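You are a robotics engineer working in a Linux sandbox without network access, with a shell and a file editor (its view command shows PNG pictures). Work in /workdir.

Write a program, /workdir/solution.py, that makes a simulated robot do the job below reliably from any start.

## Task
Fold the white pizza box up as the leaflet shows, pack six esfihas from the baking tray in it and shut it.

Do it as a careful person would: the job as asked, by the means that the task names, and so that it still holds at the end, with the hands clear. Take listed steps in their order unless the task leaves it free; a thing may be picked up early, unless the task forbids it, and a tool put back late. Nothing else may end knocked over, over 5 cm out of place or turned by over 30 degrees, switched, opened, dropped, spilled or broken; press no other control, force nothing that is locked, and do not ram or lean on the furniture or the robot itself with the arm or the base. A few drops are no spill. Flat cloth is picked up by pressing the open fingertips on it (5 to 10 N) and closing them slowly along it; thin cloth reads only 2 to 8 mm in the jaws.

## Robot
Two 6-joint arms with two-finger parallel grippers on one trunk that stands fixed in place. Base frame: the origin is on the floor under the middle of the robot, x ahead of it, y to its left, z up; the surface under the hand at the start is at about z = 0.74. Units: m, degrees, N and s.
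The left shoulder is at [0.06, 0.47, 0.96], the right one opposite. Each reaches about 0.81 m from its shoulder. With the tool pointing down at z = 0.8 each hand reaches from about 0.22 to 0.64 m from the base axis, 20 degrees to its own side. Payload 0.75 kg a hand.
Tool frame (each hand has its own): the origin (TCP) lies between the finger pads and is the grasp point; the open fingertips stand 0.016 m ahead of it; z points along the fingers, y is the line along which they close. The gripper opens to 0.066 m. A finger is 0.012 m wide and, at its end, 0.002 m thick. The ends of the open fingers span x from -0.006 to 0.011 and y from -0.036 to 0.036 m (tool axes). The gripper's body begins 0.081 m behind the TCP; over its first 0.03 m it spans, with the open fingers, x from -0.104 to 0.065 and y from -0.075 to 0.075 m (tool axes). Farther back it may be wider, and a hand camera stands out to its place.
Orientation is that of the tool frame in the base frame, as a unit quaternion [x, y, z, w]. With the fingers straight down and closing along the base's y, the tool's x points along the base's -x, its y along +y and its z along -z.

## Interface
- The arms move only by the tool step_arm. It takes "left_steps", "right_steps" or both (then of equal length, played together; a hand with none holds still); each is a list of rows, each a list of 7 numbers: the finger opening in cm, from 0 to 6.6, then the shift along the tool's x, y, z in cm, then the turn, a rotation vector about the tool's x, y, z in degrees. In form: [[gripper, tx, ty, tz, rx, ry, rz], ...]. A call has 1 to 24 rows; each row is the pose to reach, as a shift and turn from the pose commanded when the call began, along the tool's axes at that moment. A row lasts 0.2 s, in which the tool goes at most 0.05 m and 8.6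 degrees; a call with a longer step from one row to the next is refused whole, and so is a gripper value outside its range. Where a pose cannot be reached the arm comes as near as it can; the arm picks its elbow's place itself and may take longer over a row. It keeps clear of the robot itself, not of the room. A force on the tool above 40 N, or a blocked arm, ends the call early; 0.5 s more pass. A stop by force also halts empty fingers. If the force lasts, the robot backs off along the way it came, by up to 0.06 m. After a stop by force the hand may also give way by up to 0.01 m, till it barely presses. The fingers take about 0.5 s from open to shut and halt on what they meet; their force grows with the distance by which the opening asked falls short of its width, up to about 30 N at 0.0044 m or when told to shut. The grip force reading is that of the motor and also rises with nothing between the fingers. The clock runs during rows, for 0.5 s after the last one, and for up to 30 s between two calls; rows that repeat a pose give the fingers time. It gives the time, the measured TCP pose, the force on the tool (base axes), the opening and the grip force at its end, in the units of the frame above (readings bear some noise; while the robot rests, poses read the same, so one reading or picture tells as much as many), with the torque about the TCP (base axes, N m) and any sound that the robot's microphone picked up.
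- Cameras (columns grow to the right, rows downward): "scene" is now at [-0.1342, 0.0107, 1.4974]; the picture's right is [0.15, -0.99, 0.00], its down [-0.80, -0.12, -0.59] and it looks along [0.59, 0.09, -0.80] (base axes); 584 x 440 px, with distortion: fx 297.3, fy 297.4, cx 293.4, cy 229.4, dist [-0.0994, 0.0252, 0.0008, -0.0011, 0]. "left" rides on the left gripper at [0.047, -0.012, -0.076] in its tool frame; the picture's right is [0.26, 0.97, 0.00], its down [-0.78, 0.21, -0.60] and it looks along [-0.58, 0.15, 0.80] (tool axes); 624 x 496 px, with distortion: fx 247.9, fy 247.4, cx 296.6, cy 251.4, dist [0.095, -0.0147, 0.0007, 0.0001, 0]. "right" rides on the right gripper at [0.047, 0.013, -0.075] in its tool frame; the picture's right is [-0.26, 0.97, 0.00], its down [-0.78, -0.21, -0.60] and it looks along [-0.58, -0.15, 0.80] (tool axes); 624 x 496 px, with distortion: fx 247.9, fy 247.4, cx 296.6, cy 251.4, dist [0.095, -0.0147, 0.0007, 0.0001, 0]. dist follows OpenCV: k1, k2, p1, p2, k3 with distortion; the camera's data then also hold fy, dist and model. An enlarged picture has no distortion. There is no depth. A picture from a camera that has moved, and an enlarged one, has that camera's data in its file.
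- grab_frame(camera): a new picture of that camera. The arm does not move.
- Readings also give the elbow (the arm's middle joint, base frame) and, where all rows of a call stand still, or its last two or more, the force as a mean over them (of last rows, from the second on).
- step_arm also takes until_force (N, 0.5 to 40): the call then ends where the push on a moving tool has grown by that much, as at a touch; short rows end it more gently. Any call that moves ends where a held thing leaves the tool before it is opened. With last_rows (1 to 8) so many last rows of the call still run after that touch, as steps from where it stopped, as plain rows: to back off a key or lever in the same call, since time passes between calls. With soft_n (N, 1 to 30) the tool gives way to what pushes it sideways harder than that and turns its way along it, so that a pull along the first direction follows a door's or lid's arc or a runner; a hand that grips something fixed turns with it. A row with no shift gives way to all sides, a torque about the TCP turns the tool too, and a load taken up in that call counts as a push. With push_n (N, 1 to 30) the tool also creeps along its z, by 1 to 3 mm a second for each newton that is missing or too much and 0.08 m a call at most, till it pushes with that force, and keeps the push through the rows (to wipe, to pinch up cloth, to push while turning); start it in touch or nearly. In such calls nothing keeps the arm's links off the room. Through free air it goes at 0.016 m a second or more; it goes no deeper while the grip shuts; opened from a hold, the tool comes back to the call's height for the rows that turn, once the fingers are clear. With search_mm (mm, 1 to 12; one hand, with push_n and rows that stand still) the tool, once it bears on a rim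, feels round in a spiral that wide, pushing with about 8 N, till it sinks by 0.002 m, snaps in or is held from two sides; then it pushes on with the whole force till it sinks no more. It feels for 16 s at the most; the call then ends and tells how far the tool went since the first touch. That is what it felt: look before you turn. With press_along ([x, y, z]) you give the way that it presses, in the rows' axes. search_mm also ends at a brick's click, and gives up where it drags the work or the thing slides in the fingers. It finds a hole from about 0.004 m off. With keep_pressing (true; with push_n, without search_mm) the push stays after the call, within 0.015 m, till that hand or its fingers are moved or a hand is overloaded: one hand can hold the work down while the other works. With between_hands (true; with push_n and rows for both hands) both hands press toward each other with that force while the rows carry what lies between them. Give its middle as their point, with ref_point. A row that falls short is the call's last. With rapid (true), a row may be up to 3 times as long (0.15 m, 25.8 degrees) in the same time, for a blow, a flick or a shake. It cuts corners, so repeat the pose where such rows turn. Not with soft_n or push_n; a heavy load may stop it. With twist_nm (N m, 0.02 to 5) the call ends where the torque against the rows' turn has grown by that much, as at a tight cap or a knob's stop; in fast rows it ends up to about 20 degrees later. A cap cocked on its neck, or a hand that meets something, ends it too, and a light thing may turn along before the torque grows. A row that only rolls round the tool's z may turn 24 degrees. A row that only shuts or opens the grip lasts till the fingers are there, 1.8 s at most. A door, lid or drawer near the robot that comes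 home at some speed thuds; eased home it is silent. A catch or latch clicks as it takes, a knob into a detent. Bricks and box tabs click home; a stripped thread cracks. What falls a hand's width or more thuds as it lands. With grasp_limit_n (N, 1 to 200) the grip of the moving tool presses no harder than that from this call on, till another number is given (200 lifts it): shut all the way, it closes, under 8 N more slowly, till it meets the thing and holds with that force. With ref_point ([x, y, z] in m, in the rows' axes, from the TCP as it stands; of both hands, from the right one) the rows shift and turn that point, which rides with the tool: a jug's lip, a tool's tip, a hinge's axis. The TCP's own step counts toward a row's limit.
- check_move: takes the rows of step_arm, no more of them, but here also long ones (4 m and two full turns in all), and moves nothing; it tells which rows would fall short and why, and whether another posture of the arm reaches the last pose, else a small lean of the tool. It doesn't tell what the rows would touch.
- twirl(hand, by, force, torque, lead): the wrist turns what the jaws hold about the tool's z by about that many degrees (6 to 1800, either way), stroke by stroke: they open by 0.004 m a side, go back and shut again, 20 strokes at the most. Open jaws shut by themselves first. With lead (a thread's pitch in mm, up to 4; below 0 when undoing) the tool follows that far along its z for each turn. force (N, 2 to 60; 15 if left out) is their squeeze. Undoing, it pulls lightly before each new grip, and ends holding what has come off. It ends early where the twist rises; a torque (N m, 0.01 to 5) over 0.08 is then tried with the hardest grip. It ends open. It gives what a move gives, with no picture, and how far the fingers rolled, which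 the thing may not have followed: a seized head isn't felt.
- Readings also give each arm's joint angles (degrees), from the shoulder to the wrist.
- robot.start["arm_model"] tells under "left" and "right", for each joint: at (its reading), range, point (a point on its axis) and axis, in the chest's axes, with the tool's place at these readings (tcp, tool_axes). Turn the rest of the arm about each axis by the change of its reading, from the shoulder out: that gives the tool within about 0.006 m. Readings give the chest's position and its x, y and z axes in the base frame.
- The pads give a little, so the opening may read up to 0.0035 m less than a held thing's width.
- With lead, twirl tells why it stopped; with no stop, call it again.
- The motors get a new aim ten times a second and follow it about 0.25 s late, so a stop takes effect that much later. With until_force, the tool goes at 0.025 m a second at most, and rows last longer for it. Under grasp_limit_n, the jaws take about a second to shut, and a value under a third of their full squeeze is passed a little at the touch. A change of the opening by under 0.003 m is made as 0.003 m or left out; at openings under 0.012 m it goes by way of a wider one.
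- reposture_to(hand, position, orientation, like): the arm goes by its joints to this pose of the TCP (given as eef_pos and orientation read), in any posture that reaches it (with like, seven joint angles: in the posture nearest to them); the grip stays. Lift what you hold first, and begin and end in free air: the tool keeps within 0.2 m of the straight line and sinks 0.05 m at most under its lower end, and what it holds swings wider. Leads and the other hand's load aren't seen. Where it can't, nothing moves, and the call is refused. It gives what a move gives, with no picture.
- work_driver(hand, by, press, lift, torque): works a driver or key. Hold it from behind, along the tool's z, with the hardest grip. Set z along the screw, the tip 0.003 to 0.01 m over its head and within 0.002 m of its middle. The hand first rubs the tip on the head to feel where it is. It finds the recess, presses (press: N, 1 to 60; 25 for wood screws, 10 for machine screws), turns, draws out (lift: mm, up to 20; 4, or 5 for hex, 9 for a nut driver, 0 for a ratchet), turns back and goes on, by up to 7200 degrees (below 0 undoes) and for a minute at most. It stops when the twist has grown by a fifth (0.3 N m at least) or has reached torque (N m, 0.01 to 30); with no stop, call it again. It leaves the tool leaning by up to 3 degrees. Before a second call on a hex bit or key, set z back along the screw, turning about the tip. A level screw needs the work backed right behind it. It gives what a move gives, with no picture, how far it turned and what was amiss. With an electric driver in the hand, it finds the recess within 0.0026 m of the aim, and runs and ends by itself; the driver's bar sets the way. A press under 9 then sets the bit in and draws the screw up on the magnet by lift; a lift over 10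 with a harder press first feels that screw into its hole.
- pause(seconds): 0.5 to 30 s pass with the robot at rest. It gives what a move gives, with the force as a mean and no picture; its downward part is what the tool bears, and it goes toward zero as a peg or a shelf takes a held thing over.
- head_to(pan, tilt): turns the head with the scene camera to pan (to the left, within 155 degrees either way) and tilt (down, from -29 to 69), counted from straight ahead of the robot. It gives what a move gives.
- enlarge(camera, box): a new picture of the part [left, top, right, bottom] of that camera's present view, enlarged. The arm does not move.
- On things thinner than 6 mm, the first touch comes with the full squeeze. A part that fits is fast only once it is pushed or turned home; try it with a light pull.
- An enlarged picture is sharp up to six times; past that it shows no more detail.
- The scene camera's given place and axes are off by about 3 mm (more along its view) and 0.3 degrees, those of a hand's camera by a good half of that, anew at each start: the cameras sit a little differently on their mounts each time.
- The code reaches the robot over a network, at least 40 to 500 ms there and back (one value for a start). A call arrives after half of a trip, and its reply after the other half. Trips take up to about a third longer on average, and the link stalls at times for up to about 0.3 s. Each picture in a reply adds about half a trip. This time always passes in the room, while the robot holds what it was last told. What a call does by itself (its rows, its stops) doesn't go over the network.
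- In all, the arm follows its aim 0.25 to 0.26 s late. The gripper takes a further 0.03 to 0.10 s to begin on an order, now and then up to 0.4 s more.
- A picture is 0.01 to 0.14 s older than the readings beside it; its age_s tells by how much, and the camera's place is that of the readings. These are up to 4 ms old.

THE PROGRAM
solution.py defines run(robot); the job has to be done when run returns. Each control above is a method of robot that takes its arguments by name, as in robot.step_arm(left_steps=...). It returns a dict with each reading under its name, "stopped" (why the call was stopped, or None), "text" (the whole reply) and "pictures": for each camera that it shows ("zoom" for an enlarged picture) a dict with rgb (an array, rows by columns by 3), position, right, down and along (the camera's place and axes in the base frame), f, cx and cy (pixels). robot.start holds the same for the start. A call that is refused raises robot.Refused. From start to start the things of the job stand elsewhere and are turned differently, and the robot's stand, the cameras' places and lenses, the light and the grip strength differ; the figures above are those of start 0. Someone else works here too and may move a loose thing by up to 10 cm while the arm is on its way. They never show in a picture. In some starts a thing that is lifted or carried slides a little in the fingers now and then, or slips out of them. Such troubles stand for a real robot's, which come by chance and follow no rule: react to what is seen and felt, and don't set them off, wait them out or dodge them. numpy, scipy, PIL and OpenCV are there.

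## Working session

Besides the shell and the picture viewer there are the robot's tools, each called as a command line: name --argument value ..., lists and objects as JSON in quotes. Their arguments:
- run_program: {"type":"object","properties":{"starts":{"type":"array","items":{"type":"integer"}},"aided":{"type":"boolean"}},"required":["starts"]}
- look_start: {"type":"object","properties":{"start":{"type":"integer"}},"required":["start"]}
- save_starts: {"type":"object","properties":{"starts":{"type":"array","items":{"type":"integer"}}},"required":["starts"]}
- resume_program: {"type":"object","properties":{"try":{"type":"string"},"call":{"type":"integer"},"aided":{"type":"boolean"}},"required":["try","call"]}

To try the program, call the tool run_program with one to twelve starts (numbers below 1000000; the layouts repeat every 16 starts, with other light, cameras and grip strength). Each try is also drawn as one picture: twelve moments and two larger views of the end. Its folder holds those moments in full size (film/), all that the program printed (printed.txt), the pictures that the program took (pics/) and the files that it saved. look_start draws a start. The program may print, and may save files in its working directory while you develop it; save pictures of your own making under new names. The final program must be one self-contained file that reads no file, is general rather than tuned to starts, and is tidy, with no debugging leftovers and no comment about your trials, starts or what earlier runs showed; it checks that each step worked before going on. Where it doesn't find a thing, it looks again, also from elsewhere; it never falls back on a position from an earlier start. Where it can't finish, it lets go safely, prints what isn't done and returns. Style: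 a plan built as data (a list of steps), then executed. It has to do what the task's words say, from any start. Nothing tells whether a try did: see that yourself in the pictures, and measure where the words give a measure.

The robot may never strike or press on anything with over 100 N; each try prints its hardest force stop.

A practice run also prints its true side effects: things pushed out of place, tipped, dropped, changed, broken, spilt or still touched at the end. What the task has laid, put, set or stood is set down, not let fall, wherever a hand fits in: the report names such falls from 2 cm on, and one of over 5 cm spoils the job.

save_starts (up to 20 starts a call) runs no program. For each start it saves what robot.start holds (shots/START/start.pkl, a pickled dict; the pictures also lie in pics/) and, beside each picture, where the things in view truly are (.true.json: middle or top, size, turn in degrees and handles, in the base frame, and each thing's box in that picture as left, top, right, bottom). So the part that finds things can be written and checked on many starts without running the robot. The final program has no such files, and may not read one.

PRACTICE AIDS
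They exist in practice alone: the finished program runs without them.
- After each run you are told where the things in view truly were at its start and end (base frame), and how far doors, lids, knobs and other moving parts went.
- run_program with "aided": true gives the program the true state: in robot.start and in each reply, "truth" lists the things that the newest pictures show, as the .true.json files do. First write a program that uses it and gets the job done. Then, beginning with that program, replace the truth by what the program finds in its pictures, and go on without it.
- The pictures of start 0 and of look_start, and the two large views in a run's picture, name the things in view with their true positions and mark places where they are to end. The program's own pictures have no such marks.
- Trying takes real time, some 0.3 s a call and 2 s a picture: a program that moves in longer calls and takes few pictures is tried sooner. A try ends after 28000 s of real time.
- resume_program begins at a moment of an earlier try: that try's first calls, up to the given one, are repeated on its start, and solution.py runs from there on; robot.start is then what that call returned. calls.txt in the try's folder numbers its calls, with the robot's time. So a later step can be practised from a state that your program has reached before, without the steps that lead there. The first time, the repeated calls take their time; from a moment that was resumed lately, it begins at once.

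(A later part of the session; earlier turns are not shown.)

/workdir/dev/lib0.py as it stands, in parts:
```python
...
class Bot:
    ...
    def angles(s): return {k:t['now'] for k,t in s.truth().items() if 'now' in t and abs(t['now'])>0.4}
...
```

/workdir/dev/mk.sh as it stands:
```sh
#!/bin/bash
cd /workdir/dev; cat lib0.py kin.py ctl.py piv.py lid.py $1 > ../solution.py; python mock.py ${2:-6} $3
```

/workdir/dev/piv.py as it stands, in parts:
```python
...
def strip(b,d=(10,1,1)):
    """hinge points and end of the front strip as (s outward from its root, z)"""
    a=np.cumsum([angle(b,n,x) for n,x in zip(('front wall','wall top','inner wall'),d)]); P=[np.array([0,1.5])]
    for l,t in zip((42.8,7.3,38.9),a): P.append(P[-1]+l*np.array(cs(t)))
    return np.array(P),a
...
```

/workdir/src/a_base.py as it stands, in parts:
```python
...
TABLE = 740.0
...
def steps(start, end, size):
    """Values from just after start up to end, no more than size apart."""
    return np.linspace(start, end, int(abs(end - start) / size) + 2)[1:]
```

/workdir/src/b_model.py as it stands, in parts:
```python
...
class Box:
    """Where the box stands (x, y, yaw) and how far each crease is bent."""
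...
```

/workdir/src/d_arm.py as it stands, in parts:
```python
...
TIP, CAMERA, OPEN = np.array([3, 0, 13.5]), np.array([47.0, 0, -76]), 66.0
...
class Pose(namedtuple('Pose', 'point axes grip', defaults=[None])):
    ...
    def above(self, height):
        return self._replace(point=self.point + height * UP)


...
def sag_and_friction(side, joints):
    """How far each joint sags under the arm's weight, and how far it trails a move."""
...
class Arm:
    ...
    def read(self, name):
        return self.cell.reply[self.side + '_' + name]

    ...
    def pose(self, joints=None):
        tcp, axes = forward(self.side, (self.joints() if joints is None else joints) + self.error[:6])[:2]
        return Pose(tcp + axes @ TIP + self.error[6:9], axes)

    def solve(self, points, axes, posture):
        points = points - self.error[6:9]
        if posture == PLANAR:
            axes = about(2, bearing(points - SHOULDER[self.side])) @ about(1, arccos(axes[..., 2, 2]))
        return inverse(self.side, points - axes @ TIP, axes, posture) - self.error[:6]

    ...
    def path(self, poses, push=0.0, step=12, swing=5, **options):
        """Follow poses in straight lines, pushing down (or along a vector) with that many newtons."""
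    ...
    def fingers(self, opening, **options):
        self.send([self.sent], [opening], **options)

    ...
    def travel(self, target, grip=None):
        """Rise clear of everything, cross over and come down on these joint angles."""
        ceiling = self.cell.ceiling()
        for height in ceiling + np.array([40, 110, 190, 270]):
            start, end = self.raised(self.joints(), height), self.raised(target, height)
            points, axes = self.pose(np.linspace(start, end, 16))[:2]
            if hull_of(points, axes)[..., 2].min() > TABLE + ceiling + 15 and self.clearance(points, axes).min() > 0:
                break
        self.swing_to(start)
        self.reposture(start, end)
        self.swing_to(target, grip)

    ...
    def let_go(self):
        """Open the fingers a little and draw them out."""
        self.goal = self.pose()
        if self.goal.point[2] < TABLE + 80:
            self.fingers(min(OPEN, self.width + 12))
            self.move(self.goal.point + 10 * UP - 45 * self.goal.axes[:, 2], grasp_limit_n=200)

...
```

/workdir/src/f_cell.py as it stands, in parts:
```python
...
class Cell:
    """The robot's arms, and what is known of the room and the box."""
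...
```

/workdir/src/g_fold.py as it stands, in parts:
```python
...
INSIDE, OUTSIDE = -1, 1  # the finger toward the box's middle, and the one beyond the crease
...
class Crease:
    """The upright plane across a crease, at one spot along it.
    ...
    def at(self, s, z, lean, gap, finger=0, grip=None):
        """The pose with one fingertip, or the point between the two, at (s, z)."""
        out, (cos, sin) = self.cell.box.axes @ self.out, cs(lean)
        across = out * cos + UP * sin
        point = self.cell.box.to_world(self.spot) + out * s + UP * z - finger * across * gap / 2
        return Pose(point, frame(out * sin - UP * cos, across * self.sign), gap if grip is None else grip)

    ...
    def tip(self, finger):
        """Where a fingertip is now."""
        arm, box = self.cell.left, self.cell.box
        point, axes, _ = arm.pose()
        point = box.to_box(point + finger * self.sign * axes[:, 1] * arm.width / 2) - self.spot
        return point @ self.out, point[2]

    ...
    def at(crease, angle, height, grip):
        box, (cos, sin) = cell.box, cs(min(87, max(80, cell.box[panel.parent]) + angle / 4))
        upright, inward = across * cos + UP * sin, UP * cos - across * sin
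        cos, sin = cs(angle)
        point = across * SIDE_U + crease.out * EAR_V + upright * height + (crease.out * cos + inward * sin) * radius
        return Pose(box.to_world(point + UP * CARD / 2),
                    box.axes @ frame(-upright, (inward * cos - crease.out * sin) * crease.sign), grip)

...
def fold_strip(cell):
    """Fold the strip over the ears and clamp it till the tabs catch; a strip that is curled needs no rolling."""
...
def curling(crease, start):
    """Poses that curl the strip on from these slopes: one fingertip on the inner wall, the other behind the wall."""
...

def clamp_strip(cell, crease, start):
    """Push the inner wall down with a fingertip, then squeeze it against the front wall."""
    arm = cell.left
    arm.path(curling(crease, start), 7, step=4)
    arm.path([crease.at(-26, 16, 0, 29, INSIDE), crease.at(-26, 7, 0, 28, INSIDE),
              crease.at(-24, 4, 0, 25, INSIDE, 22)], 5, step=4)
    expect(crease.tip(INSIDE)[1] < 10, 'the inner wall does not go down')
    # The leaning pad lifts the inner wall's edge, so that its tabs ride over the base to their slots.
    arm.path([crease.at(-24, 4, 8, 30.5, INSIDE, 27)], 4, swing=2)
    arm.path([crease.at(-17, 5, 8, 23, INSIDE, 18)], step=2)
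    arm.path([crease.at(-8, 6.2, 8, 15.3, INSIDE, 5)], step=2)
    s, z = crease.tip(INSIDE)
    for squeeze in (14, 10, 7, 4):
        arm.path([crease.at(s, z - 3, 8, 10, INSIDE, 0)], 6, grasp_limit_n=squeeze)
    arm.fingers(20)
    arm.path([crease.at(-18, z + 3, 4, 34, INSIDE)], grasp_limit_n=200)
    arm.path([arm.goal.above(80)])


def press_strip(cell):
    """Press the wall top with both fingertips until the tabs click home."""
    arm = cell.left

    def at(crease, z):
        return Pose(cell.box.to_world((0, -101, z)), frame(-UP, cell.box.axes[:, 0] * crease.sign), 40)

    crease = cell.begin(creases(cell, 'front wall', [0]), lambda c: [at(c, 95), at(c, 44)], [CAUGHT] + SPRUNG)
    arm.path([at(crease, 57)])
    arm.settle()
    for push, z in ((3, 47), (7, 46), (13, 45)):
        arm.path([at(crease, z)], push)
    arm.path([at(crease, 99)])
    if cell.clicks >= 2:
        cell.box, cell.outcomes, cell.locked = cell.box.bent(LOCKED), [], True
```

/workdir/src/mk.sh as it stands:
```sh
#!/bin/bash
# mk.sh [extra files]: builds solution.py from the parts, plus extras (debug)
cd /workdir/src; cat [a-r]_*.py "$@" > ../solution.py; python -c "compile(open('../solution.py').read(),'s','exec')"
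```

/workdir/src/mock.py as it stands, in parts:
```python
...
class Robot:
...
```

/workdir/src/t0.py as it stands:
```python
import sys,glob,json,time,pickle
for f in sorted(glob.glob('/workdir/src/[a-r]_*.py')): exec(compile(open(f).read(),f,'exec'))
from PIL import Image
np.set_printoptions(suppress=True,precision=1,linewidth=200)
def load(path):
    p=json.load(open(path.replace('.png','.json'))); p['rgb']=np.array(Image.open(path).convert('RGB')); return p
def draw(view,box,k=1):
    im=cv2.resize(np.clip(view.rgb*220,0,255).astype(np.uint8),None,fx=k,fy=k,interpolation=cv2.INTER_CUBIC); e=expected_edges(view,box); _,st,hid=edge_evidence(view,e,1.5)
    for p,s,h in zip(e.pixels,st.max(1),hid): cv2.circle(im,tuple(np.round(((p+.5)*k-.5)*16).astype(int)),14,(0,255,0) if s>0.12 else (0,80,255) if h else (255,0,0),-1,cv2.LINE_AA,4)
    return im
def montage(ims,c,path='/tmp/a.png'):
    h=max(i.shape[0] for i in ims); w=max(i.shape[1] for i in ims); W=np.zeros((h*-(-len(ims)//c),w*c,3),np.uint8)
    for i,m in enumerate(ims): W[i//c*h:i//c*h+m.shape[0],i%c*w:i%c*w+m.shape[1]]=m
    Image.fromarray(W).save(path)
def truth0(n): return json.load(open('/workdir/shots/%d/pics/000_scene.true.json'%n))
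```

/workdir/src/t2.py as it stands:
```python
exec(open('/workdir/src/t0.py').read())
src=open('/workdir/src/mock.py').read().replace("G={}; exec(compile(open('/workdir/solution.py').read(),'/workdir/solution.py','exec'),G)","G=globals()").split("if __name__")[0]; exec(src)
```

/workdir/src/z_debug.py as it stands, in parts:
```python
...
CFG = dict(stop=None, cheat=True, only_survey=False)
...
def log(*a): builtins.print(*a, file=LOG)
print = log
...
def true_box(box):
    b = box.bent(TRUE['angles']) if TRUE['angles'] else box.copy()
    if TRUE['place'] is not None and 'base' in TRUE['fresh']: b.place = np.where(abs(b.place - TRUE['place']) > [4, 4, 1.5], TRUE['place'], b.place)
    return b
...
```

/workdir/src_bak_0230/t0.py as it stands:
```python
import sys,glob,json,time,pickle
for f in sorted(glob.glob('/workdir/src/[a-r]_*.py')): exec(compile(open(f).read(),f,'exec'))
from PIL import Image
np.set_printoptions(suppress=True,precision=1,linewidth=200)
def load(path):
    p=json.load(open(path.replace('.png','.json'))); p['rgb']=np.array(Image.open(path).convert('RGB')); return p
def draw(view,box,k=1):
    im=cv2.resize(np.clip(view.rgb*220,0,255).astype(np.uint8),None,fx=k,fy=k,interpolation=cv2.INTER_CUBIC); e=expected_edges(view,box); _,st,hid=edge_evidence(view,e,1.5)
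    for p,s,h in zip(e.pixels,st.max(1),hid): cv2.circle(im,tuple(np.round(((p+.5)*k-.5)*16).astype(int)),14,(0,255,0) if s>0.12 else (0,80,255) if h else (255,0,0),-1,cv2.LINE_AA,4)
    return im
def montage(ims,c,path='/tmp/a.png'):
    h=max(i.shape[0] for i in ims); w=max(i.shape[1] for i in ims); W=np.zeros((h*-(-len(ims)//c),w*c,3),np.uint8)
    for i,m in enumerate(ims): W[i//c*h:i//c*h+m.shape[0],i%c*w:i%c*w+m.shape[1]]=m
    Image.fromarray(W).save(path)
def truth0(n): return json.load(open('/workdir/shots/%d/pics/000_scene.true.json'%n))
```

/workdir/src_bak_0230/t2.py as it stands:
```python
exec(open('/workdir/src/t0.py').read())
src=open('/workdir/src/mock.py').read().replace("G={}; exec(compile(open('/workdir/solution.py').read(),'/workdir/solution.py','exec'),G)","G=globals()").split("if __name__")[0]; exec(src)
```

```bash
cd /workdir/src; python - <<'EOF'
import re
s=open('g_fold.py').read()
old=s[s.index('def clamp_strip'):s.index('def press_strip')]
new='''def clamp_strip(cell, crease, start):
    """Push the inner wall down with a fingertip, squeeze it against the front wall and lower its tabs into their slots."""
    arm = cell.left
    arm.path(curling(crease, start), 7, step=4)
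    arm.path([crease.at(-25, 18, P['lean'] / 2, 28, INSIDE), crease.at(-23, P['z'], P['lean'], 26.5, INSIDE, 24)], 7, step=4)
    for push in (11, 15):
        if crease.tip(INSIDE)[1] > P['z'] + 3:
            arm.path([arm.goal], push)
    # Closing on the level lifts the wall top a little, so that the tabs ride over the base.
    z = crease.tip(INSIDE)[1]
    arm.goal = crease.at(-23, z, P['lean'], 26.5, INSIDE)
    arm.path([crease.at(-16, z + P['rise'] / 2, P['lean'], 19, INSIDE, 15)], step=2)
    arm.path([crease.at(-8.5, z + P['rise'], P['lean'], 11.5, INSIDE, 3)], step=2)
    if arm.width < 13:
        for squeeze in (12, 8, 5, 3):
            arm.path([crease.at(-8.5, max(2, z - 5), P['lean'], 11.5, INSIDE, 0)], 6, grasp_limit_n=squeeze)
    arm.fingers(30)
    arm.path([crease.at(-5, z + 4, 0, OPEN)], grasp_limit_n=200)
    arm.path([arm.goal.above(85)])


'''
open('g_fold.py','w').write(s.replace(old,new))
s=open('d_arm.py').read()
s=s.replace('''        """Rise clear of everything, cross over and come down on these joint angles."""
        ceiling = self.cell.ceiling()
''','''        """Open the fingers, rise clear of everything, cross over and come down on these joint angles."""
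        if self.grip < OPEN - 4:
            self.fingers(OPEN)
        ceiling = self.cell.ceiling()
''')
s=s.replace('''        """Open the fingers a little and draw them out."""
        self.goal = self.pose()
        if self.goal.point[2] < TABLE + 80:
            self.fingers(min(OPEN, self.width + 12))
''','''        """Open the fingers till nothing presses on them, and draw them out."""
        self.goal = self.pose()
        if self.goal.point[2] < TABLE + 80:
            for opening in steps(min(self.width, OPEN - 1), OPEN, 16):
                self.fingers(opening)
                if self.read('gripper_force') < 1:
                    break
''')
open('d_arm.py','w').write(s)
EOF
cat > cfg.py <<'EOF'
_q = open('/workdir/src/queue.txt').read().strip().split('\n'); open('/workdir/src/queue.txt', 'w').write('\n'.join(_q[1:] or _q))
P = eval('dict(%s)' % _q[0])
def _r(cell):
    log(P)
    cell.confirm = lambda arm: True
    fold_strip(cell)
    cell.box = true_box(cell.box)
    if cell.box['front wall'] > 82: press_strip(cell)
CFG['resume'] = _r
EOF
printf 'lean=8,z=11,rise=0\nlean=0,z=11,rise=1\nlean=8,z=15,rise=0\nlean=8,z=6,rise=0\n' > queue.txt; ./mk.sh z_debug.py
```

```text
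(no output)
```

resume_program --try "085_start5" --call 459 --aided true

```text
start 5: the program ran to its end; ended at 858 s after 34 calls; force stops 0; side effects: none; picture: runs/089_start5/film.png
truly, at the start (base frame, m): white pizza box middle [0.481, 0.239, 0.741], turned -4.0 degrees; esfiha middle [0.495, -0.109, 0.753], turned -127.0 degrees; white pizza box inside top [0.481, 0.241, 0.743], turned -4.0 degrees; esfiha middle [0.576, -0.273, 0.753], turned 123.0 degrees; esfiha middle [0.511, -0.224, 0.753], turned 23.0 degrees; esfiha middle [0.446, -0.175, 0.753], turned -77.0 degrees; esfiha middle [0.56, -0.159, 0.753], turned -27.0 degrees; esfiha middle [0.626, -0.208, 0.753], turned 73.0 degrees; white pizza box left front ear middle [0.35, 0.117, 0.741], turned to 0.0 degrees (shut 90.0, open 0.0); baking tray middle [0.536, -0.191, 0.744], turned -127.0 degrees; white pizza box wall top middle [0.471, 0.086, 0.741], turned to 0.0 degrees (shut 90.0, open 0.0); white pizza box inner wall middle [0.469, 0.062, 0.741], turned to 0.0 degrees (shut 90.0, open 0.0); white pizza box front wall middle [0.473, 0.111, 0.741], turned to -0.0 degrees (shut 90.0, open 0.0); white pizza box left side middle [0.358, 0.247, 0.741], turned to 0.0 degrees (shut 90.0, open 0.0); white pizza box right front ear middle [0.595, 0.101, 0.741], turned to 0.0 degrees (shut 90.0, open 0.0); white pizza box left back ear middle [0.366, 0.374, 0.741], turned to 0.0 degrees (shut 90.0, open 0.0)
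truly, at the end (base frame, m): white pizza box middle [0.375, 0.451, 0.742], turned 0.0 degrees; esfiha middle [0.495, -0.109, 0.753], turned -127.0 degrees; esfiha middle [0.576, -0.273, 0.753], turned 123.0 degrees; esfiha middle [0.511, -0.224, 0.753], turned 23.0 degrees; esfiha middle [0.446, -0.175, 0.753], turned -77.0 degrees; esfiha middle [0.56, -0.159, 0.753], turned -27.0 degrees; esfiha middle [0.626, -0.208, 0.753], turned 73.0 degrees; white pizza box wall top middle [0.375, 0.347, 0.785], turned to 86.1 degrees (shut 90.0, open 0.0); white pizza box inner wall middle [0.375, 0.351, 0.764], turned to 92.9 degrees (shut 90.0, open 0.0); white pizza box front wall middle [0.375, 0.344, 0.763], turned to 89.3 degrees (shut 90.0, open 0.0); white pizza box right front ear middle [0.45, 0.347, 0.764], turned to 89.5 degrees (shut 90.0, open 0.0); white pizza box left front ear middle [0.3, 0.347, 0.764], turned to 89.5 degrees (shut 90.0, open 0.0); white pizza box right side middle [0.477, 0.451, 0.763], turned to 88.9 degrees (shut 90.0, open 0.0); white pizza box left side middle [0.273, 0.45, 0.763], turned to 88.9 degrees (shut 90.0, open 0.0); leaflet middle [0.81, 0.273, 0.873], turned -78.0 degrees
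truly, parts that move: white pizza box left front ear turns from 90 (shut) to 0 (open) degrees: 0 at the start, 0 to 103.7 on the way, 89.5 at the end; white pizza box wall top turns from 90 (shut) to 0 (open) degrees: 0 at the start, 0 to 98 on the way, 86.1 at the end; white pizza box inner wall turns from 90 (shut) to 0 (open) degrees: 0 at the start, 0 to 111.1 on the way, 92.9 at the end; white pizza box front wall turns from 90 (shut) to 0 (open) degrees: -0 at the start, -0 to 92.6 on the way, 89.3 at the end; white pizza box left side turns from 90 (shut) to 0 (open) degrees: 0 at the start, 0 to 90.4 on the way, 88.9 at the end; white pizza box right front ear turns from 90 (shut) to 0 (open) degrees: 0 at the start, 0 to 105 on the way, 89.5 at the end; white pizza box left back ear turns from 90 (shut) to 0 (open) degrees: 0 at the start, 0 to 85.5 on the way, 85.4 at the end; white pizza box right side turns from 90 (shut) to 0 (open) degrees: 73.6 at the start, 73.6 to 90.5 on the way, 88.9 at the end
done calls 32 real 57 iw=93 wt=86 fw=89 nfe=90 ffe=90 ns=89 fs=89 nbe=85 fbe=85
```

resume_program --try "085_start5" --call 459 --aided true

```text
start 5: the program ran to its end; ended at 843 s after 22 calls; force stops 0; side effects: none; picture: runs/090_start5/film.png
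truly, at the start (base frame, m): white pizza box middle [0.481, 0.239, 0.741], turned -4.0 degrees; esfiha middle [0.495, -0.109, 0.753], turned -127.0 degrees; white pizza box inside top [0.481, 0.241, 0.743], turned -4.0 degrees; esfiha middle [0.576, -0.273, 0.753], turned 123.0 degrees; esfiha middle [0.511, -0.224, 0.753], turned 23.0 degrees; esfiha middle [0.446, -0.175, 0.753], turned -77.0 degrees; esfiha middle [0.56, -0.159, 0.753], turned -27.0 degrees; esfiha middle [0.626, -0.208, 0.753], turned 73.0 degrees; white pizza box left front ear middle [0.35, 0.117, 0.741], turned to 0.0 degrees (shut 90.0, open 0.0); baking tray middle [0.536, -0.191, 0.744], turned -127.0 degrees; white pizza box wall top middle [0.471, 0.086, 0.741], turned to 0.0 degrees (shut 90.0, open 0.0); white pizza box inner wall middle [0.469, 0.062, 0.741], turned to 0.0 degrees (shut 90.0, open 0.0); white pizza box front wall middle [0.473, 0.111, 0.741], turned to -0.0 degrees (shut 90.0, open 0.0); white pizza box left side middle [0.358, 0.247, 0.741], turned to 0.0 degrees (shut 90.0, open 0.0); white pizza box right front ear middle [0.595, 0.101, 0.741], turned to 0.0 degrees (shut 90.0, open 0.0); white pizza box left back ear middle [0.366, 0.374, 0.741], turned to 0.0 degrees (shut 90.0, open 0.0)
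truly, at the end (base frame, m): white pizza box middle [0.373, 0.434, 0.742], turned 0.0 degrees; esfiha middle [0.495, -0.109, 0.753], turned -127.0 degrees; esfiha middle [0.576, -0.273, 0.753], turned 123.0 degrees; esfiha middle [0.511, -0.224, 0.753], turned 23.0 degrees; esfiha middle [0.446, -0.175, 0.753], turned -77.0 degrees; esfiha middle [0.56, -0.159, 0.753], turned -27.0 degrees; esfiha middle [0.626, -0.208, 0.753], turned 73.0 degrees; white pizza box inner wall middle [0.373, 0.32, 0.793], turned to 40.6 degrees (shut 90.0, open 0.0); white pizza box wall top middle [0.374, 0.301, 0.778], turned to 55.7 degrees (shut 90.0, open 0.0); white pizza box front wall middle [0.373, 0.314, 0.758], turned to 50.4 degrees (shut 90.0, open 0.0); white pizza box right front ear middle [0.452, 0.326, 0.767], turned to 79.0 degrees (shut 90.0, open 0.0); white pizza box left front ear middle [0.295, 0.326, 0.767], turned to 80.2 degrees (shut 90.0, open 0.0); white pizza box right side middle [0.478, 0.435, 0.763], turned to 80.0 degrees (shut 90.0, open 0.0); white pizza box left side middle [0.268, 0.434, 0.763], turned to 81.6 degrees (shut 90.0, open 0.0); leaflet middle [0.81, 0.273, 0.873], turned -78.0 degrees
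truly, parts that move: white pizza box left front ear turns from 90 (shut) to 0 (open) degrees: 0 at the start, 0 to 103.7 on the way, 80.2 at the end; white pizza box wall top turns from 90 (shut) to 0 (open) degrees: 0 at the start, 0 to 97.7 on the way, 55.7 at the end; white pizza box inner wall turns from 90 (shut) to 0 (open) degrees: 0 at the start, 0 to 84.9 on the way, 40.6 at the end; white pizza box front wall turns from 90 (shut) to 0 (open) degrees: -0 at the start, -0 to 92.6 on the way, 50.4 at the end; white pizza box left side turns from 90 (shut) to 0 (open) degrees: 0 at the start, 0 to 90.2 on the way, 81.6 at the end; white pizza box right front ear turns from 90 (shut) to 0 (open) degrees: 0 at the start, 0 to 105 on the way, 79 at the end; white pizza box left back ear turns from 90 (shut) to 0 (open) degrees: 0 at the start, 0 to 85.5 on the way, 85.5 at the end; white pizza box right side turns from 90 (shut) to 0 (open) degrees: 73.6 at the start, 73.6 to 90.2 on the way, 80 at the end
done calls 20 real 48 iw=41 wt=56 fw=50 nfe=80 ffe=79 ns=82 fs=80 nbe=86 fbe=85
```

```bash
cd /workdir; for r in 089 090; do cat runs/${r}_start5/log.txt | cut -c1-150 | grep -v RESUMED; done
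```

```text
{'lean': 8, 'z': 11, 'rise': 0}
   1 reposture_to  iw=4 wt=4 fw=47 nfe=76 ffe=74 ns=75 fs=74 nbe=86 fbe=85
 hover fw 0 -106 -1 +1 2 pic 0 t 805 place 376 439 0 d 0.8 -0.0 -0.7   
   3 roll_strip l @ -1 -150 53 e -1 1 -1 F 1 -0 2 g 17.7 0N  box 375 439 1  
   4 roll_strip l @ -1 -149 53 e -1 1 -1 F 3 -4 -1 g 1.8 33N  box 375 439 1  
   5 roll_strip l @ -2 -96 66 e -0 1 -1 F 1 1 6 g 2.0 33N iw=13 wt=13 fw=90 nfe=92 ffe=92 box 378 442 0  
   6 roll_strip l @ -0 -83 54 e 1 2 -0 F -5 1 15 g 1.8 32N iw=21 wt=46 fw=93 nfe=104 ffe=105 ns=79 fs=78 box 378 442 0  
   7 roll_strip l @ -1 -70 38 e 1 2 1 F -0 4 11 g 32.5 2N iw=26 wt=74 fw=89 nfe=99 ffe=99 ns=87 fs=87 box 378 442 0  
   8 roll_strip l @ 0 -72 49 e 2 -1 -3 F -3 3 9 g 31.2 0N iw=22 wt=92 nfe=90 ffe=90 ns=89 fs=89 box 378 442 0  
   9 roll_strip l @ 0 -77 41 e -2 3 -4 F -4 5 6 g 1.5 0N iw=20 wt=90 box 376 437 -1  
   10 roll_strip l @ -0 -77 43 e -3 3 -4 F 0 -0 6 g 2.0 0N wt=87 fw=86 box 375 437 -1  
   11 roll_strip l @ 0 -90 54 e -3 3 -3 F 1 2 -2 g 50.0 0N wt=85 fw=84 nfe=89 ffe=89 ns=88 fs=88 box 375 429 -1  
   12 roll_strip l @ 1 -92 33 e -3 1 -4 F -6 4 4 g 50.3 1N  box 374 428 -1  
   13 clamp_strip l @ 1 -93 33 e -2 -1 0 F 5 -3 3 g 28.0 2N iw=28 wt=98 fw=91 nfe=93 ffe=93 ns=90 fs=90 box 374 436 0  
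   14 clamp_strip l @ 1 -94 11 e -2 -1 -2 F 1 -2 10 g 27.8 4N iw=56 nfe=91 ffe=91 box 374 435 0  
   15 clamp_strip l @ 0 -99 11 e 1 0 1 F -6 3 6 g 18.0 17N iw=95 wt=73 box 376 438 1  
   16 clamp_strip l @ 0 -103 11 e 2 2 1 F -3 4 7 g 9.5 23N iw=111 wt=69 nfe=90 ffe=90 ns=88 fs=88 box 376 440 1  
   17 clamp_strip l @ 1 -103 6 e 2 1 1 F 3 2 14 g 10.0 13N iw=102 wt=78 box 376 440 1  
   18 clamp_strip l @ -0 -103 5 e 1 1 -0 F -1 4 12 g 10.0 7N  box 376 440 1  
   19 clamp_strip l @ -0 -103 5 e 1 1 -0 F 4 2 10 g 10.0 6N  box 376 440 1  
   20 clamp_strip l @ -0 -103 5 e 1 1 -0 F 1 2 10 g 10.0 3N  box 376 440 1  
   21 fingers l @ 2 -112 7 e 1 -3 2 F 2 -0 12 g 29.7 0N iw=100 fw=89 box 375 444 0  
   22 clamp_strip l @ 0 -115 14 e -0 -0 1 F -1 2 -4 g 65.8 0N  box 376 452 0  
   23 clamp_strip l @ -1 -114 99 e -1 0 1 F -0 2 -5 g 65.8 0N  box 376 452 0  
 hover fw 0 -106 +1 +1 26 pic 0 t 847 place 376 452 0 d -0.2 0.0 0.3   
   27 press_strip l @ 1 -100 57 e 0 1 0 F 1 -1 3 g 39.5 0N  box 376 452 0  
   28 settle l @ 0 -101 57 e -0 0 -0 F 1 0 3 g 39.5 0N  box 376 452 0  
   29 press_strip l @ -1 -101 48 e -1 0 1 F 1 1 7 g 39.5 0N wt=80 box 376 452 0  
   30 press_strip l @ -1 -101 48 e -1 0 2 F -9 3 17 g 39.3 0N iw=98 box 376 452 0  ['heard: click, click']
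   31 press_strip l @ -1 -100 48 e -1 0 3 F -1 0 23 g 39.0 0N iw=95 wt=84 box 376 451 0  
   32 press_strip l @ 1 -101 100 e 1 0 1 F -1 0 -5 g 39.5 0N iw=93 wt=86 box 376 452 0  
{'lean': 0, 'z': 11, 'rise': 1}
   1 reposture_to  iw=4 wt=4 fw=47 nfe=76 ffe=74 ns=75 fs=74 nbe=86 fbe=85
 hover fw 0 -106 -1 +1 2 pic 0 t 805 place 376 439 0 d 0.8 -0.0 -0.7   
   3 roll_strip l @ -1 -150 53 e -1 1 -1 F 1 -0 2 g 17.7 0N  box 375 439 1  
   4 roll_strip l @ -1 -149 53 e -1 1 -1 F 3 -4 -1 g 1.8 33N  box 375 439 1  
   5 roll_strip l @ -2 -96 66 e -0 1 -1 F 1 1 6 g 2.0 33N iw=13 wt=13 fw=90 nfe=92 ffe=92 box 378 442 0  
   6 roll_strip l @ -0 -83 54 e 1 2 -0 F -5 1 15 g 1.8 32N iw=21 wt=46 fw=93 nfe=104 ffe=105 ns=79 fs=78 box 378 442 0  
   7 roll_strip l @ -1 -70 38 e 1 2 1 F -0 4 11 g 32.5 2N iw=26 wt=74 fw=89 nfe=99 ffe=99 ns=87 fs=87 box 378 442 0  
   8 roll_strip l @ 0 -72 49 e 2 -1 -3 F -3 3 8 g 31.2 0N iw=22 wt=92 fw=88 nfe=90 ffe=90 ns=89 fs=89 box 378 442 0  
   9 roll_strip l @ 1 -76 42 e -2 3 -4 F -4 6 5 g 1.5 0N iw=19 wt=89 fw=89 box 375 436 -1  
   10 roll_strip l @ -1 -75 43 e -3 3 -4 F 0 -0 6 g 2.0 0N wt=87 fw=86 box 375 436 -1  
   11 roll_strip l @ 0 -90 54 e -3 3 -3 F 0 2 -2 g 50.0 1N wt=85 fw=84 ns=88 fs=88 box 375 429 -1  
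   12 roll_strip l @ 1 -92 33 e -3 1 -4 F -6 4 3 g 50.3 0N  box 374 428 -1  
   13 clamp_strip l @ 0 -95 35 e -2 -0 3 F -1 2 1 g 29.7 3N iw=22 wt=92 fw=87 box 374 438 0  ['stopped in row 5 (left hand): the held thing left the t
   14 clamp_strip l @ 1 -95 36 e 0 -1 3 F 2 -2 4 g 27.8 4N iw=26 wt=98 ns=90 fs=90 box 376 438 0  
   15 clamp_strip l @ 4 -94 14 e 3 -1 3 F -4 4 7 g 27.0 2N iw=54 fw=88 box 376 435 0  
   16 clamp_strip l @ 2 -97 16 e 4 -1 2 F 2 1 -0 g 20.0 20N iw=71 wt=90 box 377 435 1 1 
   17 clamp_strip l @ 4 -99 17 e 2 -1 2 F -1 2 -2 g 16.8 24N iw=85 wt=81 ns=88 fs=88 box 375 433 0 1 
   18 fingers l @ 2 -94 17 e 3 -2 2 F -2 2 -1 g 30.0 2N iw=68 box 376 427 1  
   19 clamp_strip l @ 5 -97 24 e 3 -3 6 F 5 -3 -3 g 66.0 0N iw=41 wt=56 fw=55 nfe=82 ffe=81 ns=82 fs=80 box 375 432 0  
   20 clamp_strip l @ 5 -98 107 e 3 -0 4 F -1 0 -4 g 66.0 0N fw=50 nfe=80 ffe=79 box 374 435 0  
```

```bash
cd /workdir/src; printf 'lean=8,z=6,rise=1\nlean=14,z=9,rise=0\nlean=8,z=14,rise=2\n' > queue.txt
```

```text
(no output)
```

resume_program --try "085_start5" --call 459 --aided true

```text
start 5: the program ran to its end; ended at 848 s after 27 calls; force stops 0; side effects: none; picture: runs/091_start5/film.png
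truly, at the start (base frame, m): white pizza box middle [0.481, 0.239, 0.741], turned -4.0 degrees; esfiha middle [0.495, -0.109, 0.753], turned -127.0 degrees; white pizza box inside top [0.481, 0.241, 0.743], turned -4.0 degrees; esfiha middle [0.576, -0.273, 0.753], turned 123.0 degrees; esfiha middle [0.511, -0.224, 0.753], turned 23.0 degrees; esfiha middle [0.446, -0.175, 0.753], turned -77.0 degrees; esfiha middle [0.56, -0.159, 0.753], turned -27.0 degrees; esfiha middle [0.626, -0.208, 0.753], turned 73.0 degrees; white pizza box left front ear middle [0.35, 0.117, 0.741], turned to 0.0 degrees (shut 90.0, open 0.0); baking tray middle [0.536, -0.191, 0.744], turned -127.0 degrees; white pizza box wall top middle [0.471, 0.086, 0.741], turned to 0.0 degrees (shut 90.0, open 0.0); white pizza box inner wall middle [0.469, 0.062, 0.741], turned to 0.0 degrees (shut 90.0, open 0.0); white pizza box front wall middle [0.473, 0.111, 0.741], turned to -0.0 degrees (shut 90.0, open 0.0); white pizza box left side middle [0.358, 0.247, 0.741], turned to 0.0 degrees (shut 90.0, open 0.0); white pizza box right front ear middle [0.595, 0.101, 0.741], turned to 0.0 degrees (shut 90.0, open 0.0); white pizza box left back ear middle [0.366, 0.374, 0.741], turned to 0.0 degrees (shut 90.0, open 0.0)
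truly, at the end (base frame, m): white pizza box middle [0.378, 0.44, 0.741], turned 0.0 degrees; esfiha middle [0.495, -0.109, 0.753], turned -127.0 degrees; esfiha middle [0.576, -0.273, 0.753], turned 123.0 degrees; esfiha middle [0.511, -0.224, 0.753], turned 23.0 degrees; esfiha middle [0.446, -0.175, 0.753], turned -77.0 degrees; esfiha middle [0.56, -0.159, 0.753], turned -27.0 degrees; esfiha middle [0.626, -0.208, 0.753], turned 73.0 degrees; white pizza box inner wall middle [0.378, 0.326, 0.79], turned to 62.9 degrees (shut 90.0, open 0.0); white pizza box wall top middle [0.379, 0.306, 0.778], turned to 42.9 degrees (shut 90.0, open 0.0); white pizza box front wall middle [0.378, 0.32, 0.758], turned to 50.6 degrees (shut 90.0, open 0.0); white pizza box right front ear middle [0.457, 0.332, 0.767], turned to 79.3 degrees (shut 90.0, open 0.0); white pizza box left front ear middle [0.3, 0.332, 0.767], turned to 80.5 degrees (shut 90.0, open 0.0); white pizza box right side middle [0.483, 0.441, 0.763], turned to 80.3 degrees (shut 90.0, open 0.0); white pizza box left side middle [0.273, 0.439, 0.763], turned to 81.9 degrees (shut 90.0, open 0.0); leaflet middle [0.81, 0.273, 0.873], turned -78.0 degrees
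truly, parts that move: white pizza box left front ear turns from 90 (shut) to 0 (open) degrees: 0 at the start, 0 to 102.7 on the way, 80.5 at the end; white pizza box wall top turns from 90 (shut) to 0 (open) degrees: 0 at the start, 0 to 87 on the way, 42.9 at the end; white pizza box inner wall turns from 90 (shut) to 0 (open) degrees: 0 at the start, 0 to 110.6 on the way, 62.9 at the end; white pizza box front wall turns from 90 (shut) to 0 (open) degrees: -0 at the start, -0 to 92.7 on the way, 50.6 at the end; white pizza box left side turns from 90 (shut) to 0 (open) degrees: 0 at the start, 0 to 88.8 on the way, 81.9 at the end; white pizza box right front ear turns from 90 (shut) to 0 (open) degrees: 0 at the start, 0 to 104 on the way, 79.3 at the end; white pizza box left back ear turns from 90 (shut) to 0 (open) degrees: 0 at the start, 0 to 85.5 on the way, 85.3 at the end; white pizza box right side turns from 90 (shut) to 0 (open) degrees: 73.6 at the start, 73.6 to 88.8 on the way, 80.3 at the end
done calls 25 real 51 iw=63 wt=43 fw=51 nfe=80 ffe=79 ns=82 fs=80 nbe=85 fbe=85
```

resume_program --try "085_start5" --call 459 --aided true

```text
start 5: the program ran to its end; ended at 863 s after 39 calls; force stops 0; side effects: none; picture: runs/092_start5/film.png
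truly, at the start (base frame, m): white pizza box middle [0.481, 0.239, 0.741], turned -4.0 degrees; esfiha middle [0.495, -0.109, 0.753], turned -127.0 degrees; white pizza box inside top [0.481, 0.241, 0.743], turned -4.0 degrees; esfiha middle [0.576, -0.273, 0.753], turned 123.0 degrees; esfiha middle [0.511, -0.224, 0.753], turned 23.0 degrees; esfiha middle [0.446, -0.175, 0.753], turned -77.0 degrees; esfiha middle [0.56, -0.159, 0.753], turned -27.0 degrees; esfiha middle [0.626, -0.208, 0.753], turned 73.0 degrees; white pizza box left front ear middle [0.35, 0.117, 0.741], turned to 0.0 degrees (shut 90.0, open 0.0); baking tray middle [0.536, -0.191, 0.744], turned -127.0 degrees; white pizza box wall top middle [0.471, 0.086, 0.741], turned to 0.0 degrees (shut 90.0, open 0.0); white pizza box inner wall middle [0.469, 0.062, 0.741], turned to 0.0 degrees (shut 90.0, open 0.0); white pizza box front wall middle [0.473, 0.111, 0.741], turned to -0.0 degrees (shut 90.0, open 0.0); white pizza box left side middle [0.358, 0.247, 0.741], turned to 0.0 degrees (shut 90.0, open 0.0); white pizza box right front ear middle [0.595, 0.101, 0.741], turned to 0.0 degrees (shut 90.0, open 0.0); white pizza box left back ear middle [0.366, 0.374, 0.741], turned to 0.0 degrees (shut 90.0, open 0.0)
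truly, at the end (base frame, m): white pizza box middle [0.378, 0.437, 0.742], turned 1.0 degrees; esfiha middle [0.495, -0.109, 0.753], turned -127.0 degrees; esfiha middle [0.576, -0.273, 0.753], turned 123.0 degrees; esfiha middle [0.511, -0.224, 0.753], turned 23.0 degrees; esfiha middle [0.446, -0.175, 0.753], turned -77.0 degrees; esfiha middle [0.56, -0.159, 0.753], turned -27.0 degrees; esfiha middle [0.626, -0.208, 0.753], turned 73.0 degrees; white pizza box wall top middle [0.379, 0.333, 0.785], turned to 87.5 degrees (shut 90.0, open 0.0); white pizza box inner wall middle [0.379, 0.337, 0.764], turned to 91.6 degrees (shut 90.0, open 0.0); white pizza box front wall middle [0.379, 0.33, 0.763], turned to 89.3 degrees (shut 90.0, open 0.0); white pizza box left front ear middle [0.304, 0.332, 0.763], turned to 89.5 degrees (shut 90.0, open 0.0); white pizza box right front ear middle [0.454, 0.334, 0.763], turned to 89.5 degrees (shut 90.0, open 0.0); white pizza box left side middle [0.276, 0.435, 0.763], turned to 88.9 degrees (shut 90.0, open 0.0); white pizza box right side middle [0.48, 0.438, 0.763], turned to 88.9 degrees (shut 90.0, open 0.0); leaflet middle [0.81, 0.273, 0.873], turned -78.0 degrees
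truly, parts that move: white pizza box left front ear turns from 90 (shut) to 0 (open) degrees: 0 at the start, 0 to 103 on the way, 89.5 at the end; white pizza box wall top turns from 90 (shut) to 0 (open) degrees: 0 at the start, 0 to 97.2 on the way, 87.5 at the end; white pizza box inner wall turns from 90 (shut) to 0 (open) degrees: 0 at the start, 0 to 111.6 on the way, 91.6 at the end; white pizza box front wall turns from 90 (shut) to 0 (open) degrees: -0 at the start, -0 to 92.8 on the way, 89.3 at the end; white pizza box left side turns from 90 (shut) to 0 (open) degrees: 0 at the start, 0 to 90 on the way, 88.9 at the end; white pizza box right front ear turns from 90 (shut) to 0 (open) degrees: 0 at the start, 0 to 104.2 on the way, 89.5 at the end; white pizza box left back ear turns from 90 (shut) to 0 (open) degrees: 0 at the start, 0 to 85.5 on the way, 85.4 at the end; white pizza box right side turns from 90 (shut) to 0 (open) degrees: 73.6 at the start, 73.6 to 90 on the way, 88.9 at the end
done calls 37 real 62 iw=92 wt=88 fw=89 nfe=90 ffe=90 ns=89 fs=89 nbe=85 fbe=85
```

```bash
cd /workdir; for r in 091 092; do cat runs/${r}_start5/log.txt | cut -c1-150 | grep -E "lean|clamp|press|fingers"; done
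```

```text
{'lean': 8, 'z': 6, 'rise': 1}
   13 clamp_strip l @ 1 -94 35 e -2 -0 2 F 0 -0 1 g 29.7 3N iw=58 wt=63 fw=88 nfe=91 ffe=91 box 374 437 0  ['stopped in row 5 (left hand): the held th
   14 clamp_strip l @ 1 -94 35 e 0 1 2 F 4 -2 0 g 27.5 4N iw=66 wt=64 fw=89 ns=86 fs=86 box 376 438 0  
   15 clamp_strip l @ 1 -95 10 e 1 -2 2 F 1 -2 5 g 27.2 3N iw=71 wt=87 ns=89 fs=89 box 376 435 0  
   16 clamp_strip l @ 0 -101 15 e 6 -2 5 F -2 2 1 g 15.2 3N iw=104 wt=69 nfe=90 ffe=90 box 380 438 1 2 ['stopped in row 3 (left hand): the held thing 
   17 clamp_strip l @ 1 -100 15 e 6 -2 5 F -4 2 0 g 15.2 2N  box 380 438 1 2 
   18 clamp_strip l @ 0 -102 15 e 5 -1 5 F -5 3 3 g 9.2 16N iw=111 fw=90 box 379 437 1 1 
   19 clamp_strip l @ 1 -102 9 e 4 -1 6 F 1 2 14 g 9.7 17N wt=70 box 379 437 0  
   20 clamp_strip l @ 1 -102 9 e 3 -1 6 F -1 -0 11 g 9.7 17N  box 379 437 0  
   21 clamp_strip l @ 1 -102 9 e 3 -1 6 F -0 0 11 g 9.7 17N  box 379 437 0  
   22 clamp_strip l @ 1 -102 9 e 3 -1 6 F 3 -0 11 g 10.0 18N iw=109 box 379 437 0  
   23 fingers l @ -1 -97 7 e 1 1 3 F 1 1 3 g 30.0 0N iw=91 wt=62 fw=87 box 378 433 0  
   24 clamp_strip l @ 1 -106 17 e 4 -2 5 F -1 1 -4 g 66.0 0N iw=63 wt=43 fw=51 nfe=80 ffe=79 ns=82 fs=80 box 379 441 0  
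   25 clamp_strip l @ -1 -104 101 e 1 -1 4 F -1 -0 -4 g 66.0 0N  box 379 441 0  
{'lean': 14, 'z': 9, 'rise': 0}
   13 clamp_strip l @ 1 -93 36 e -2 0 3 F -2 2 2 g 32.3 0N iw=45 wt=70 fw=88 nfe=92 ffe=92 ns=86 fs=86 box 374 437 0  ['stopped in row 5 (left hand): 
   14 clamp_strip l @ 0 -94 35 e -0 -1 2 F 4 -2 1 g 28.0 5N iw=50 wt=78 ns=88 fs=88 box 376 437 0  
   15 clamp_strip l @ 2 -98 16 e 2 -4 4 F -1 -1 14 g 28.3 6N iw=60 wt=97 nfe=90 ffe=90 ns=90 fs=90 box 376 436 0  
   16 clamp_strip l @ 2 -98 16 e 2 -4 4 F 1 0 17 g 28.5 7N  box 376 436 0  
   17 clamp_strip l @ 2 -97 15 e 2 -4 3 F -1 -3 14 g 28.5 7N iw=64 wt=94 fw=90 box 376 436 0  
   18 clamp_strip l @ 1 -103 17 e 3 -4 3 F -2 1 2 g 16.0 4N iw=107 wt=69 ns=88 fs=88 box 377 438 1  
   19 clamp_strip l @ 1 -104 18 e 4 -1 5 F -5 3 6 g 12.3 32N iw=112 box 378 438 1  
   20 clamp_strip l @ 1 -104 16 e 4 -3 8 F -1 0 18 g 13.2 14N iw=107 wt=73 box 378 437 1  
   21 clamp_strip l @ 1 -104 15 e 4 -3 7 F 1 1 12 g 13.8 9N iw=105 wt=76 box 378 437 1  
   22 clamp_strip l @ 1 -104 14 e 4 -2 6 F -2 -1 10 g 13.8 8N  box 378 437 1  
   23 clamp_strip l @ 1 -105 13 e 3 -2 5 F 1 -1 8 g 14.0 4N iw=104 wt=77 box 377 438 1  
   24 fingers l @ -3 -104 10 e -1 -2 2 F 0 -1 3 g 30.0 0N iw=102 box 377 438 1  
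   25 clamp_strip l @ -0 -104 20 e 2 -4 5 F -5 4 2 g 66.0 0N  box 377 438 1  
   26 clamp_strip l @ -0 -100 104 e 2 1 4 F 0 1 -5 g 66.0 0N  box 377 438 1  
   30 press_strip l @ -4 -100 57 e -2 -0 -0 F 1 -0 2 g 40.0 0N  box 377 438 1  
   34 press_strip l @ -5 -100 48 e -3 -0 1 F -4 1 14 g 39.5 0N iw=98 wt=81 box 377 438 1  ['heard: click, click']
   35 press_strip l @ -5 -100 48 e -2 -0 2 F -10 3 19 g 39.0 0N iw=96 wt=83 box 377 438 1  
   36 press_strip l @ -5 -100 47 e -1 -1 2 F -6 1 24 g 39.0 0N iw=92 wt=87 box 379 438 1  
   37 press_strip l @ -5 -100 99 e -0 0 -0 F -0 -1 -4 g 40.0 0N  box 379 438 1  
```

```bash
cd /workdir/src; cat > /tmp/q.py <<'EOF'
exec(open('/workdir/src/t2.py').read())
cell=Cell(Robot(0)); cell.box=Box((376,439,0)); c=Crease(cell,'front wall',0,-1); a=cell.left
p=c.at(-24,35,-10,30,INSIDE); q=a.solve(p.point,p.axes,1); s,f=sag_and_friction('left',q); print(q); np.set_printoptions(precision=2); print(s,f)
for d in (s,np.sign(s)*np.maximum(0,abs(s)-f), np.sign(s)*np.maximum(0,abs(s)-0.5*f)): print(a.pose(q-d).point-a.pose(q).point)
EOF
python /tmp/q.py; grep -h "left the tool" -A6 /workdir/runs/08[45]*/log.txt | cut -c1-120 | head -70
```

```text
[ 27.4  22.4 118.3 -12.7  44.6  36.9]
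[ 0.    0.92  0.32  0.03 -0.06  0.  ] [0.33 0.57 0.43 0.12 0.13 0.3 ]
[ 4.71 -2.31  6.5 ]
[ 0.99 -0.52  2.04]
[ 2.55 -1.32  4.08]
   133 draw_over l @ 72 0 17 e 9 1 9 F 2 -1 1 g 24.9 3N fbe=0 fs=132 box 434 239 14  ['stopped in row 15 (left hand): th
Traceback (most recent call last):
  File "solution.py", line 1625, in run
    else: _run(spy)
          ~~~~^^^^^
  File "solution.py", line 1519, in run
    work(cell, stage)
--
   178 draw_over l @ 68 -41 17 e 7 2 10 F 1 0 4 g 22.1 1N ffe=-13 fs=139 fbe=-13 box 335 293 -2  ['stopped in row 15 (le
Traceback (most recent call last):
  File "solution.py", line 1625, in run
    else: _run(spy)
          ~~~~^^^^^
  File "solution.py", line 1519, in run
    work(cell, stage)
--
   131 bite_side l @ 110 -71 9 e 6 -1 -5 F -1 1 0 g 8.1 2N fs=56 box 290 223 5  ['stopped in row 4 (left hand): the held
   132 bite_side l @ 107 -70 18 e 3 -2 4 F 8 -6 -3 g 3.2 9N fs=62 box 291 222 5 3 
   133 bite_side l @ 95 -70 8 e -0 -2 2 F 0 1 8 g 2.0 33N ffe=-1 fs=136 fbe=-1 box 288 220 6  
   134 release l @ 105 -72 14 e 5 -2 6 F -7 5 2 g 1.7 33N ffe=7 fs=77 fbe=9 box 291 224 5 1 
   135 release l @ 102 -73 13 e 2 -3 5 F 4 -3 -0 g 15.7 0N fs=72 box 291 224 5  
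   136 release l @ 116 -73 74 e 4 -3 9 F -1 0 -4 g 15.7 0N  box 291 224 5  
 LOOK 140 pic 21 t 225 place 292 224 5 d 0.8 -0.5 0.1 fs=72 BAD fbe 22/9
--
   163 draw_over l @ 73 -45 16 e 7 0 8 F 0 -0 3 g 22.0 2N ffe=-6 fs=137 fbe=-6 box 320 221 5  ['stopped in row 15 (left 
   164 draw_over l @ 74 -46 17 e 8 -0 9 F -0 5 14 g 17.4 4N fs=139 box 320 221 5  
   165 draw_over l @ 97 -47 4 e -4 -2 1 F -6 3 12 g 66.1 1N ffe=2 fs=78 fbe=3 box 318 220 5  
   166 draw_over l @ 106 -47 65 e 1 -2 5 F 1 -1 -4 g 65.8 0N  box 318 220 5  
 LOOK 169 pic 25 t 264 place 315 219 6 d -2.6 -1.3 0.9 fs=74 BAD fs 74/78 fbe 8/3
STEP draw_over far side call 169
 hover fs 102 -45 +1 +1 172 pic 26 t 267 place 315 219 6 d -2.5 -1.3 0.9  BAD fs 74/78 fbe 8/3
--
   313 draw_over l @ -67 0 18 e -3 -2 10 F -6 1 5 g 17.7 2N nfe=-23 ns=144 nbe=-23 box 436 287 6  ['stopped in row 16 (l
Traceback (most recent call last):
  File "solution.py", line 1625, in run
    else: _run(spy)
          ~~~~^^^^^
  File "solution.py", line 1519, in run
    work(cell, stage)
--
   279 draw_over l @ -70 43 16 e -4 -3 8 F -8 3 5 g 24.5 2N ns=135 nfe=-2 nbe=-3 box 474 164 17  ['stopped in row 16 (le
   280 draw_over l @ -69 44 18 e 2 -7 11 F -1 0 20 g 18.0 6N ns=140 nfe=-7 nbe=-7 box 481 161 17  
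   281 draw_over l @ -88 42 4 e 6 -1 1 F 6 -4 1 g 65.9 1N ns=78 nfe=-1 nbe=-3 box 478 165 15  
   282 draw_over l @ -94 40 67 e 4 -3 7 F 2 -1 -4 g 65.5 0N  box 478 165 15  
 LOOK 287 pic 50 t 463 place 480 163 15 d 1.1 -1.6 0.8 ns=77 nfe=-5 nbe=-3 BAD nfe -5/-1
STEP draw_over near side call 287
 hover ns -102 45 +1 +1 290 pic 51 t 469 place 479 164 15 d 0.1 -1.0 0.7  BAD nfe -5/-1
--
   297 draw_over l @ -67 45 14 e -1 -4 6 F 1 -2 2 g 25.9 2N ns=140 nfe=-13 nbe=-14 box 480 161 16  ['stopped in row 14 (
   298 draw_over l @ -68 45 17 e 1 -6 10 F 1 -0 17 g 18.4 6N ns=144 nfe=-16 nbe=-17 box 483 160 16  
   299 draw_over l @ -89 46 4 e 1 1 1 F 6 -4 -1 g 65.9 0N ns=82 nfe=-5 nbe=-2 box 479 163 15  
   300 draw_over l @ -91 42 67 e 3 -3 7 F -0 1 -4 g 65.9 0N  box 479 163 15  
 LOOK 305 pic 53 t 492 place 480 162 15 d 0.4 -1.3 0.0 ns=82 nfe=-13 nbe=-2 BAD nfe -13/-5
STEP roll_ear near front ear call 305
 MOVE
--
   552 roll_strip l @ 2 -153 45 e -3 3 -4 F -1 1 1 g 1.8 33N fw=26 wt=6 iw=51 ffe=73 box 351 504 1  ['stopped in row 3 (
   553 roll_strip l @ 2 -153 47 e -2 0 -2 F -3 3 -1 g 1.8 33N fw=28 iw=49 box 352 501 1  
   554 roll_strip l @ -0 -160 59 e 1 0 -1 F -0 1 -5 g 43.9 0N fw=37 wt=8 box 360 490 -0  
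   555 roll_strip l @ -0 -163 41 e 1 -2 -1 F -4 4 1 g 43.9 0N nbe=85 wt=6 iw=44 box 360 489 -0  
   556 clamp_strip l @ 0 -135 30 e 2 0 2 F 5 -2 -4 g 27.4 0N iw=42 box 360 487 -0  
   557 clamp_strip l @ -1 -135 13 e 1 -0 9 F -11 6 29 g 27.0 16N fw=30 wt=15 iw=49 box 361 487 -0  
   558 clamp_strip l @ -0 -136 14 e 5 -1 8 F 2 0 11 g 31.7 16N fw=26 wt=13 iw=56 box 362 485 1  
--
   598 roll_strip l @ 2 -156 46 e -3 20 -13 F 2 -0 1 g 1.8 33N fw=21 iw=56 box 361 601 -0  ['stopped in row 1 (left hand
   599 roll_strip l @ 1 -161 59 e 1 1 -1 F 5 2 -4 g 43.9 0N fw=36 iw=51 box 365 587 -0  
   600 roll_strip l @ 0 -163 41 e 1 -1 -0 F -4 2 2 g 43.9 0N fw=35 iw=46 box 366 585 -0  
   601 clamp_strip l @ 0 -137 29 e 1 -1 1 F 2 -1 3 g 27.7 0N wt=6 iw=44 box 366 583 -0  
   602 clamp_strip l @ 1 -137 13 e 2 -1 9 F -8 1 25 g 27.4 16N fw=27 wt=14 iw=51 box 366 583 -0  
   603 clamp_strip l @ 2 -138 13 e 3 -0 7 F -3 1 13 g 33.1 20N fw=22 iw=61 box 366 582 -0  
```

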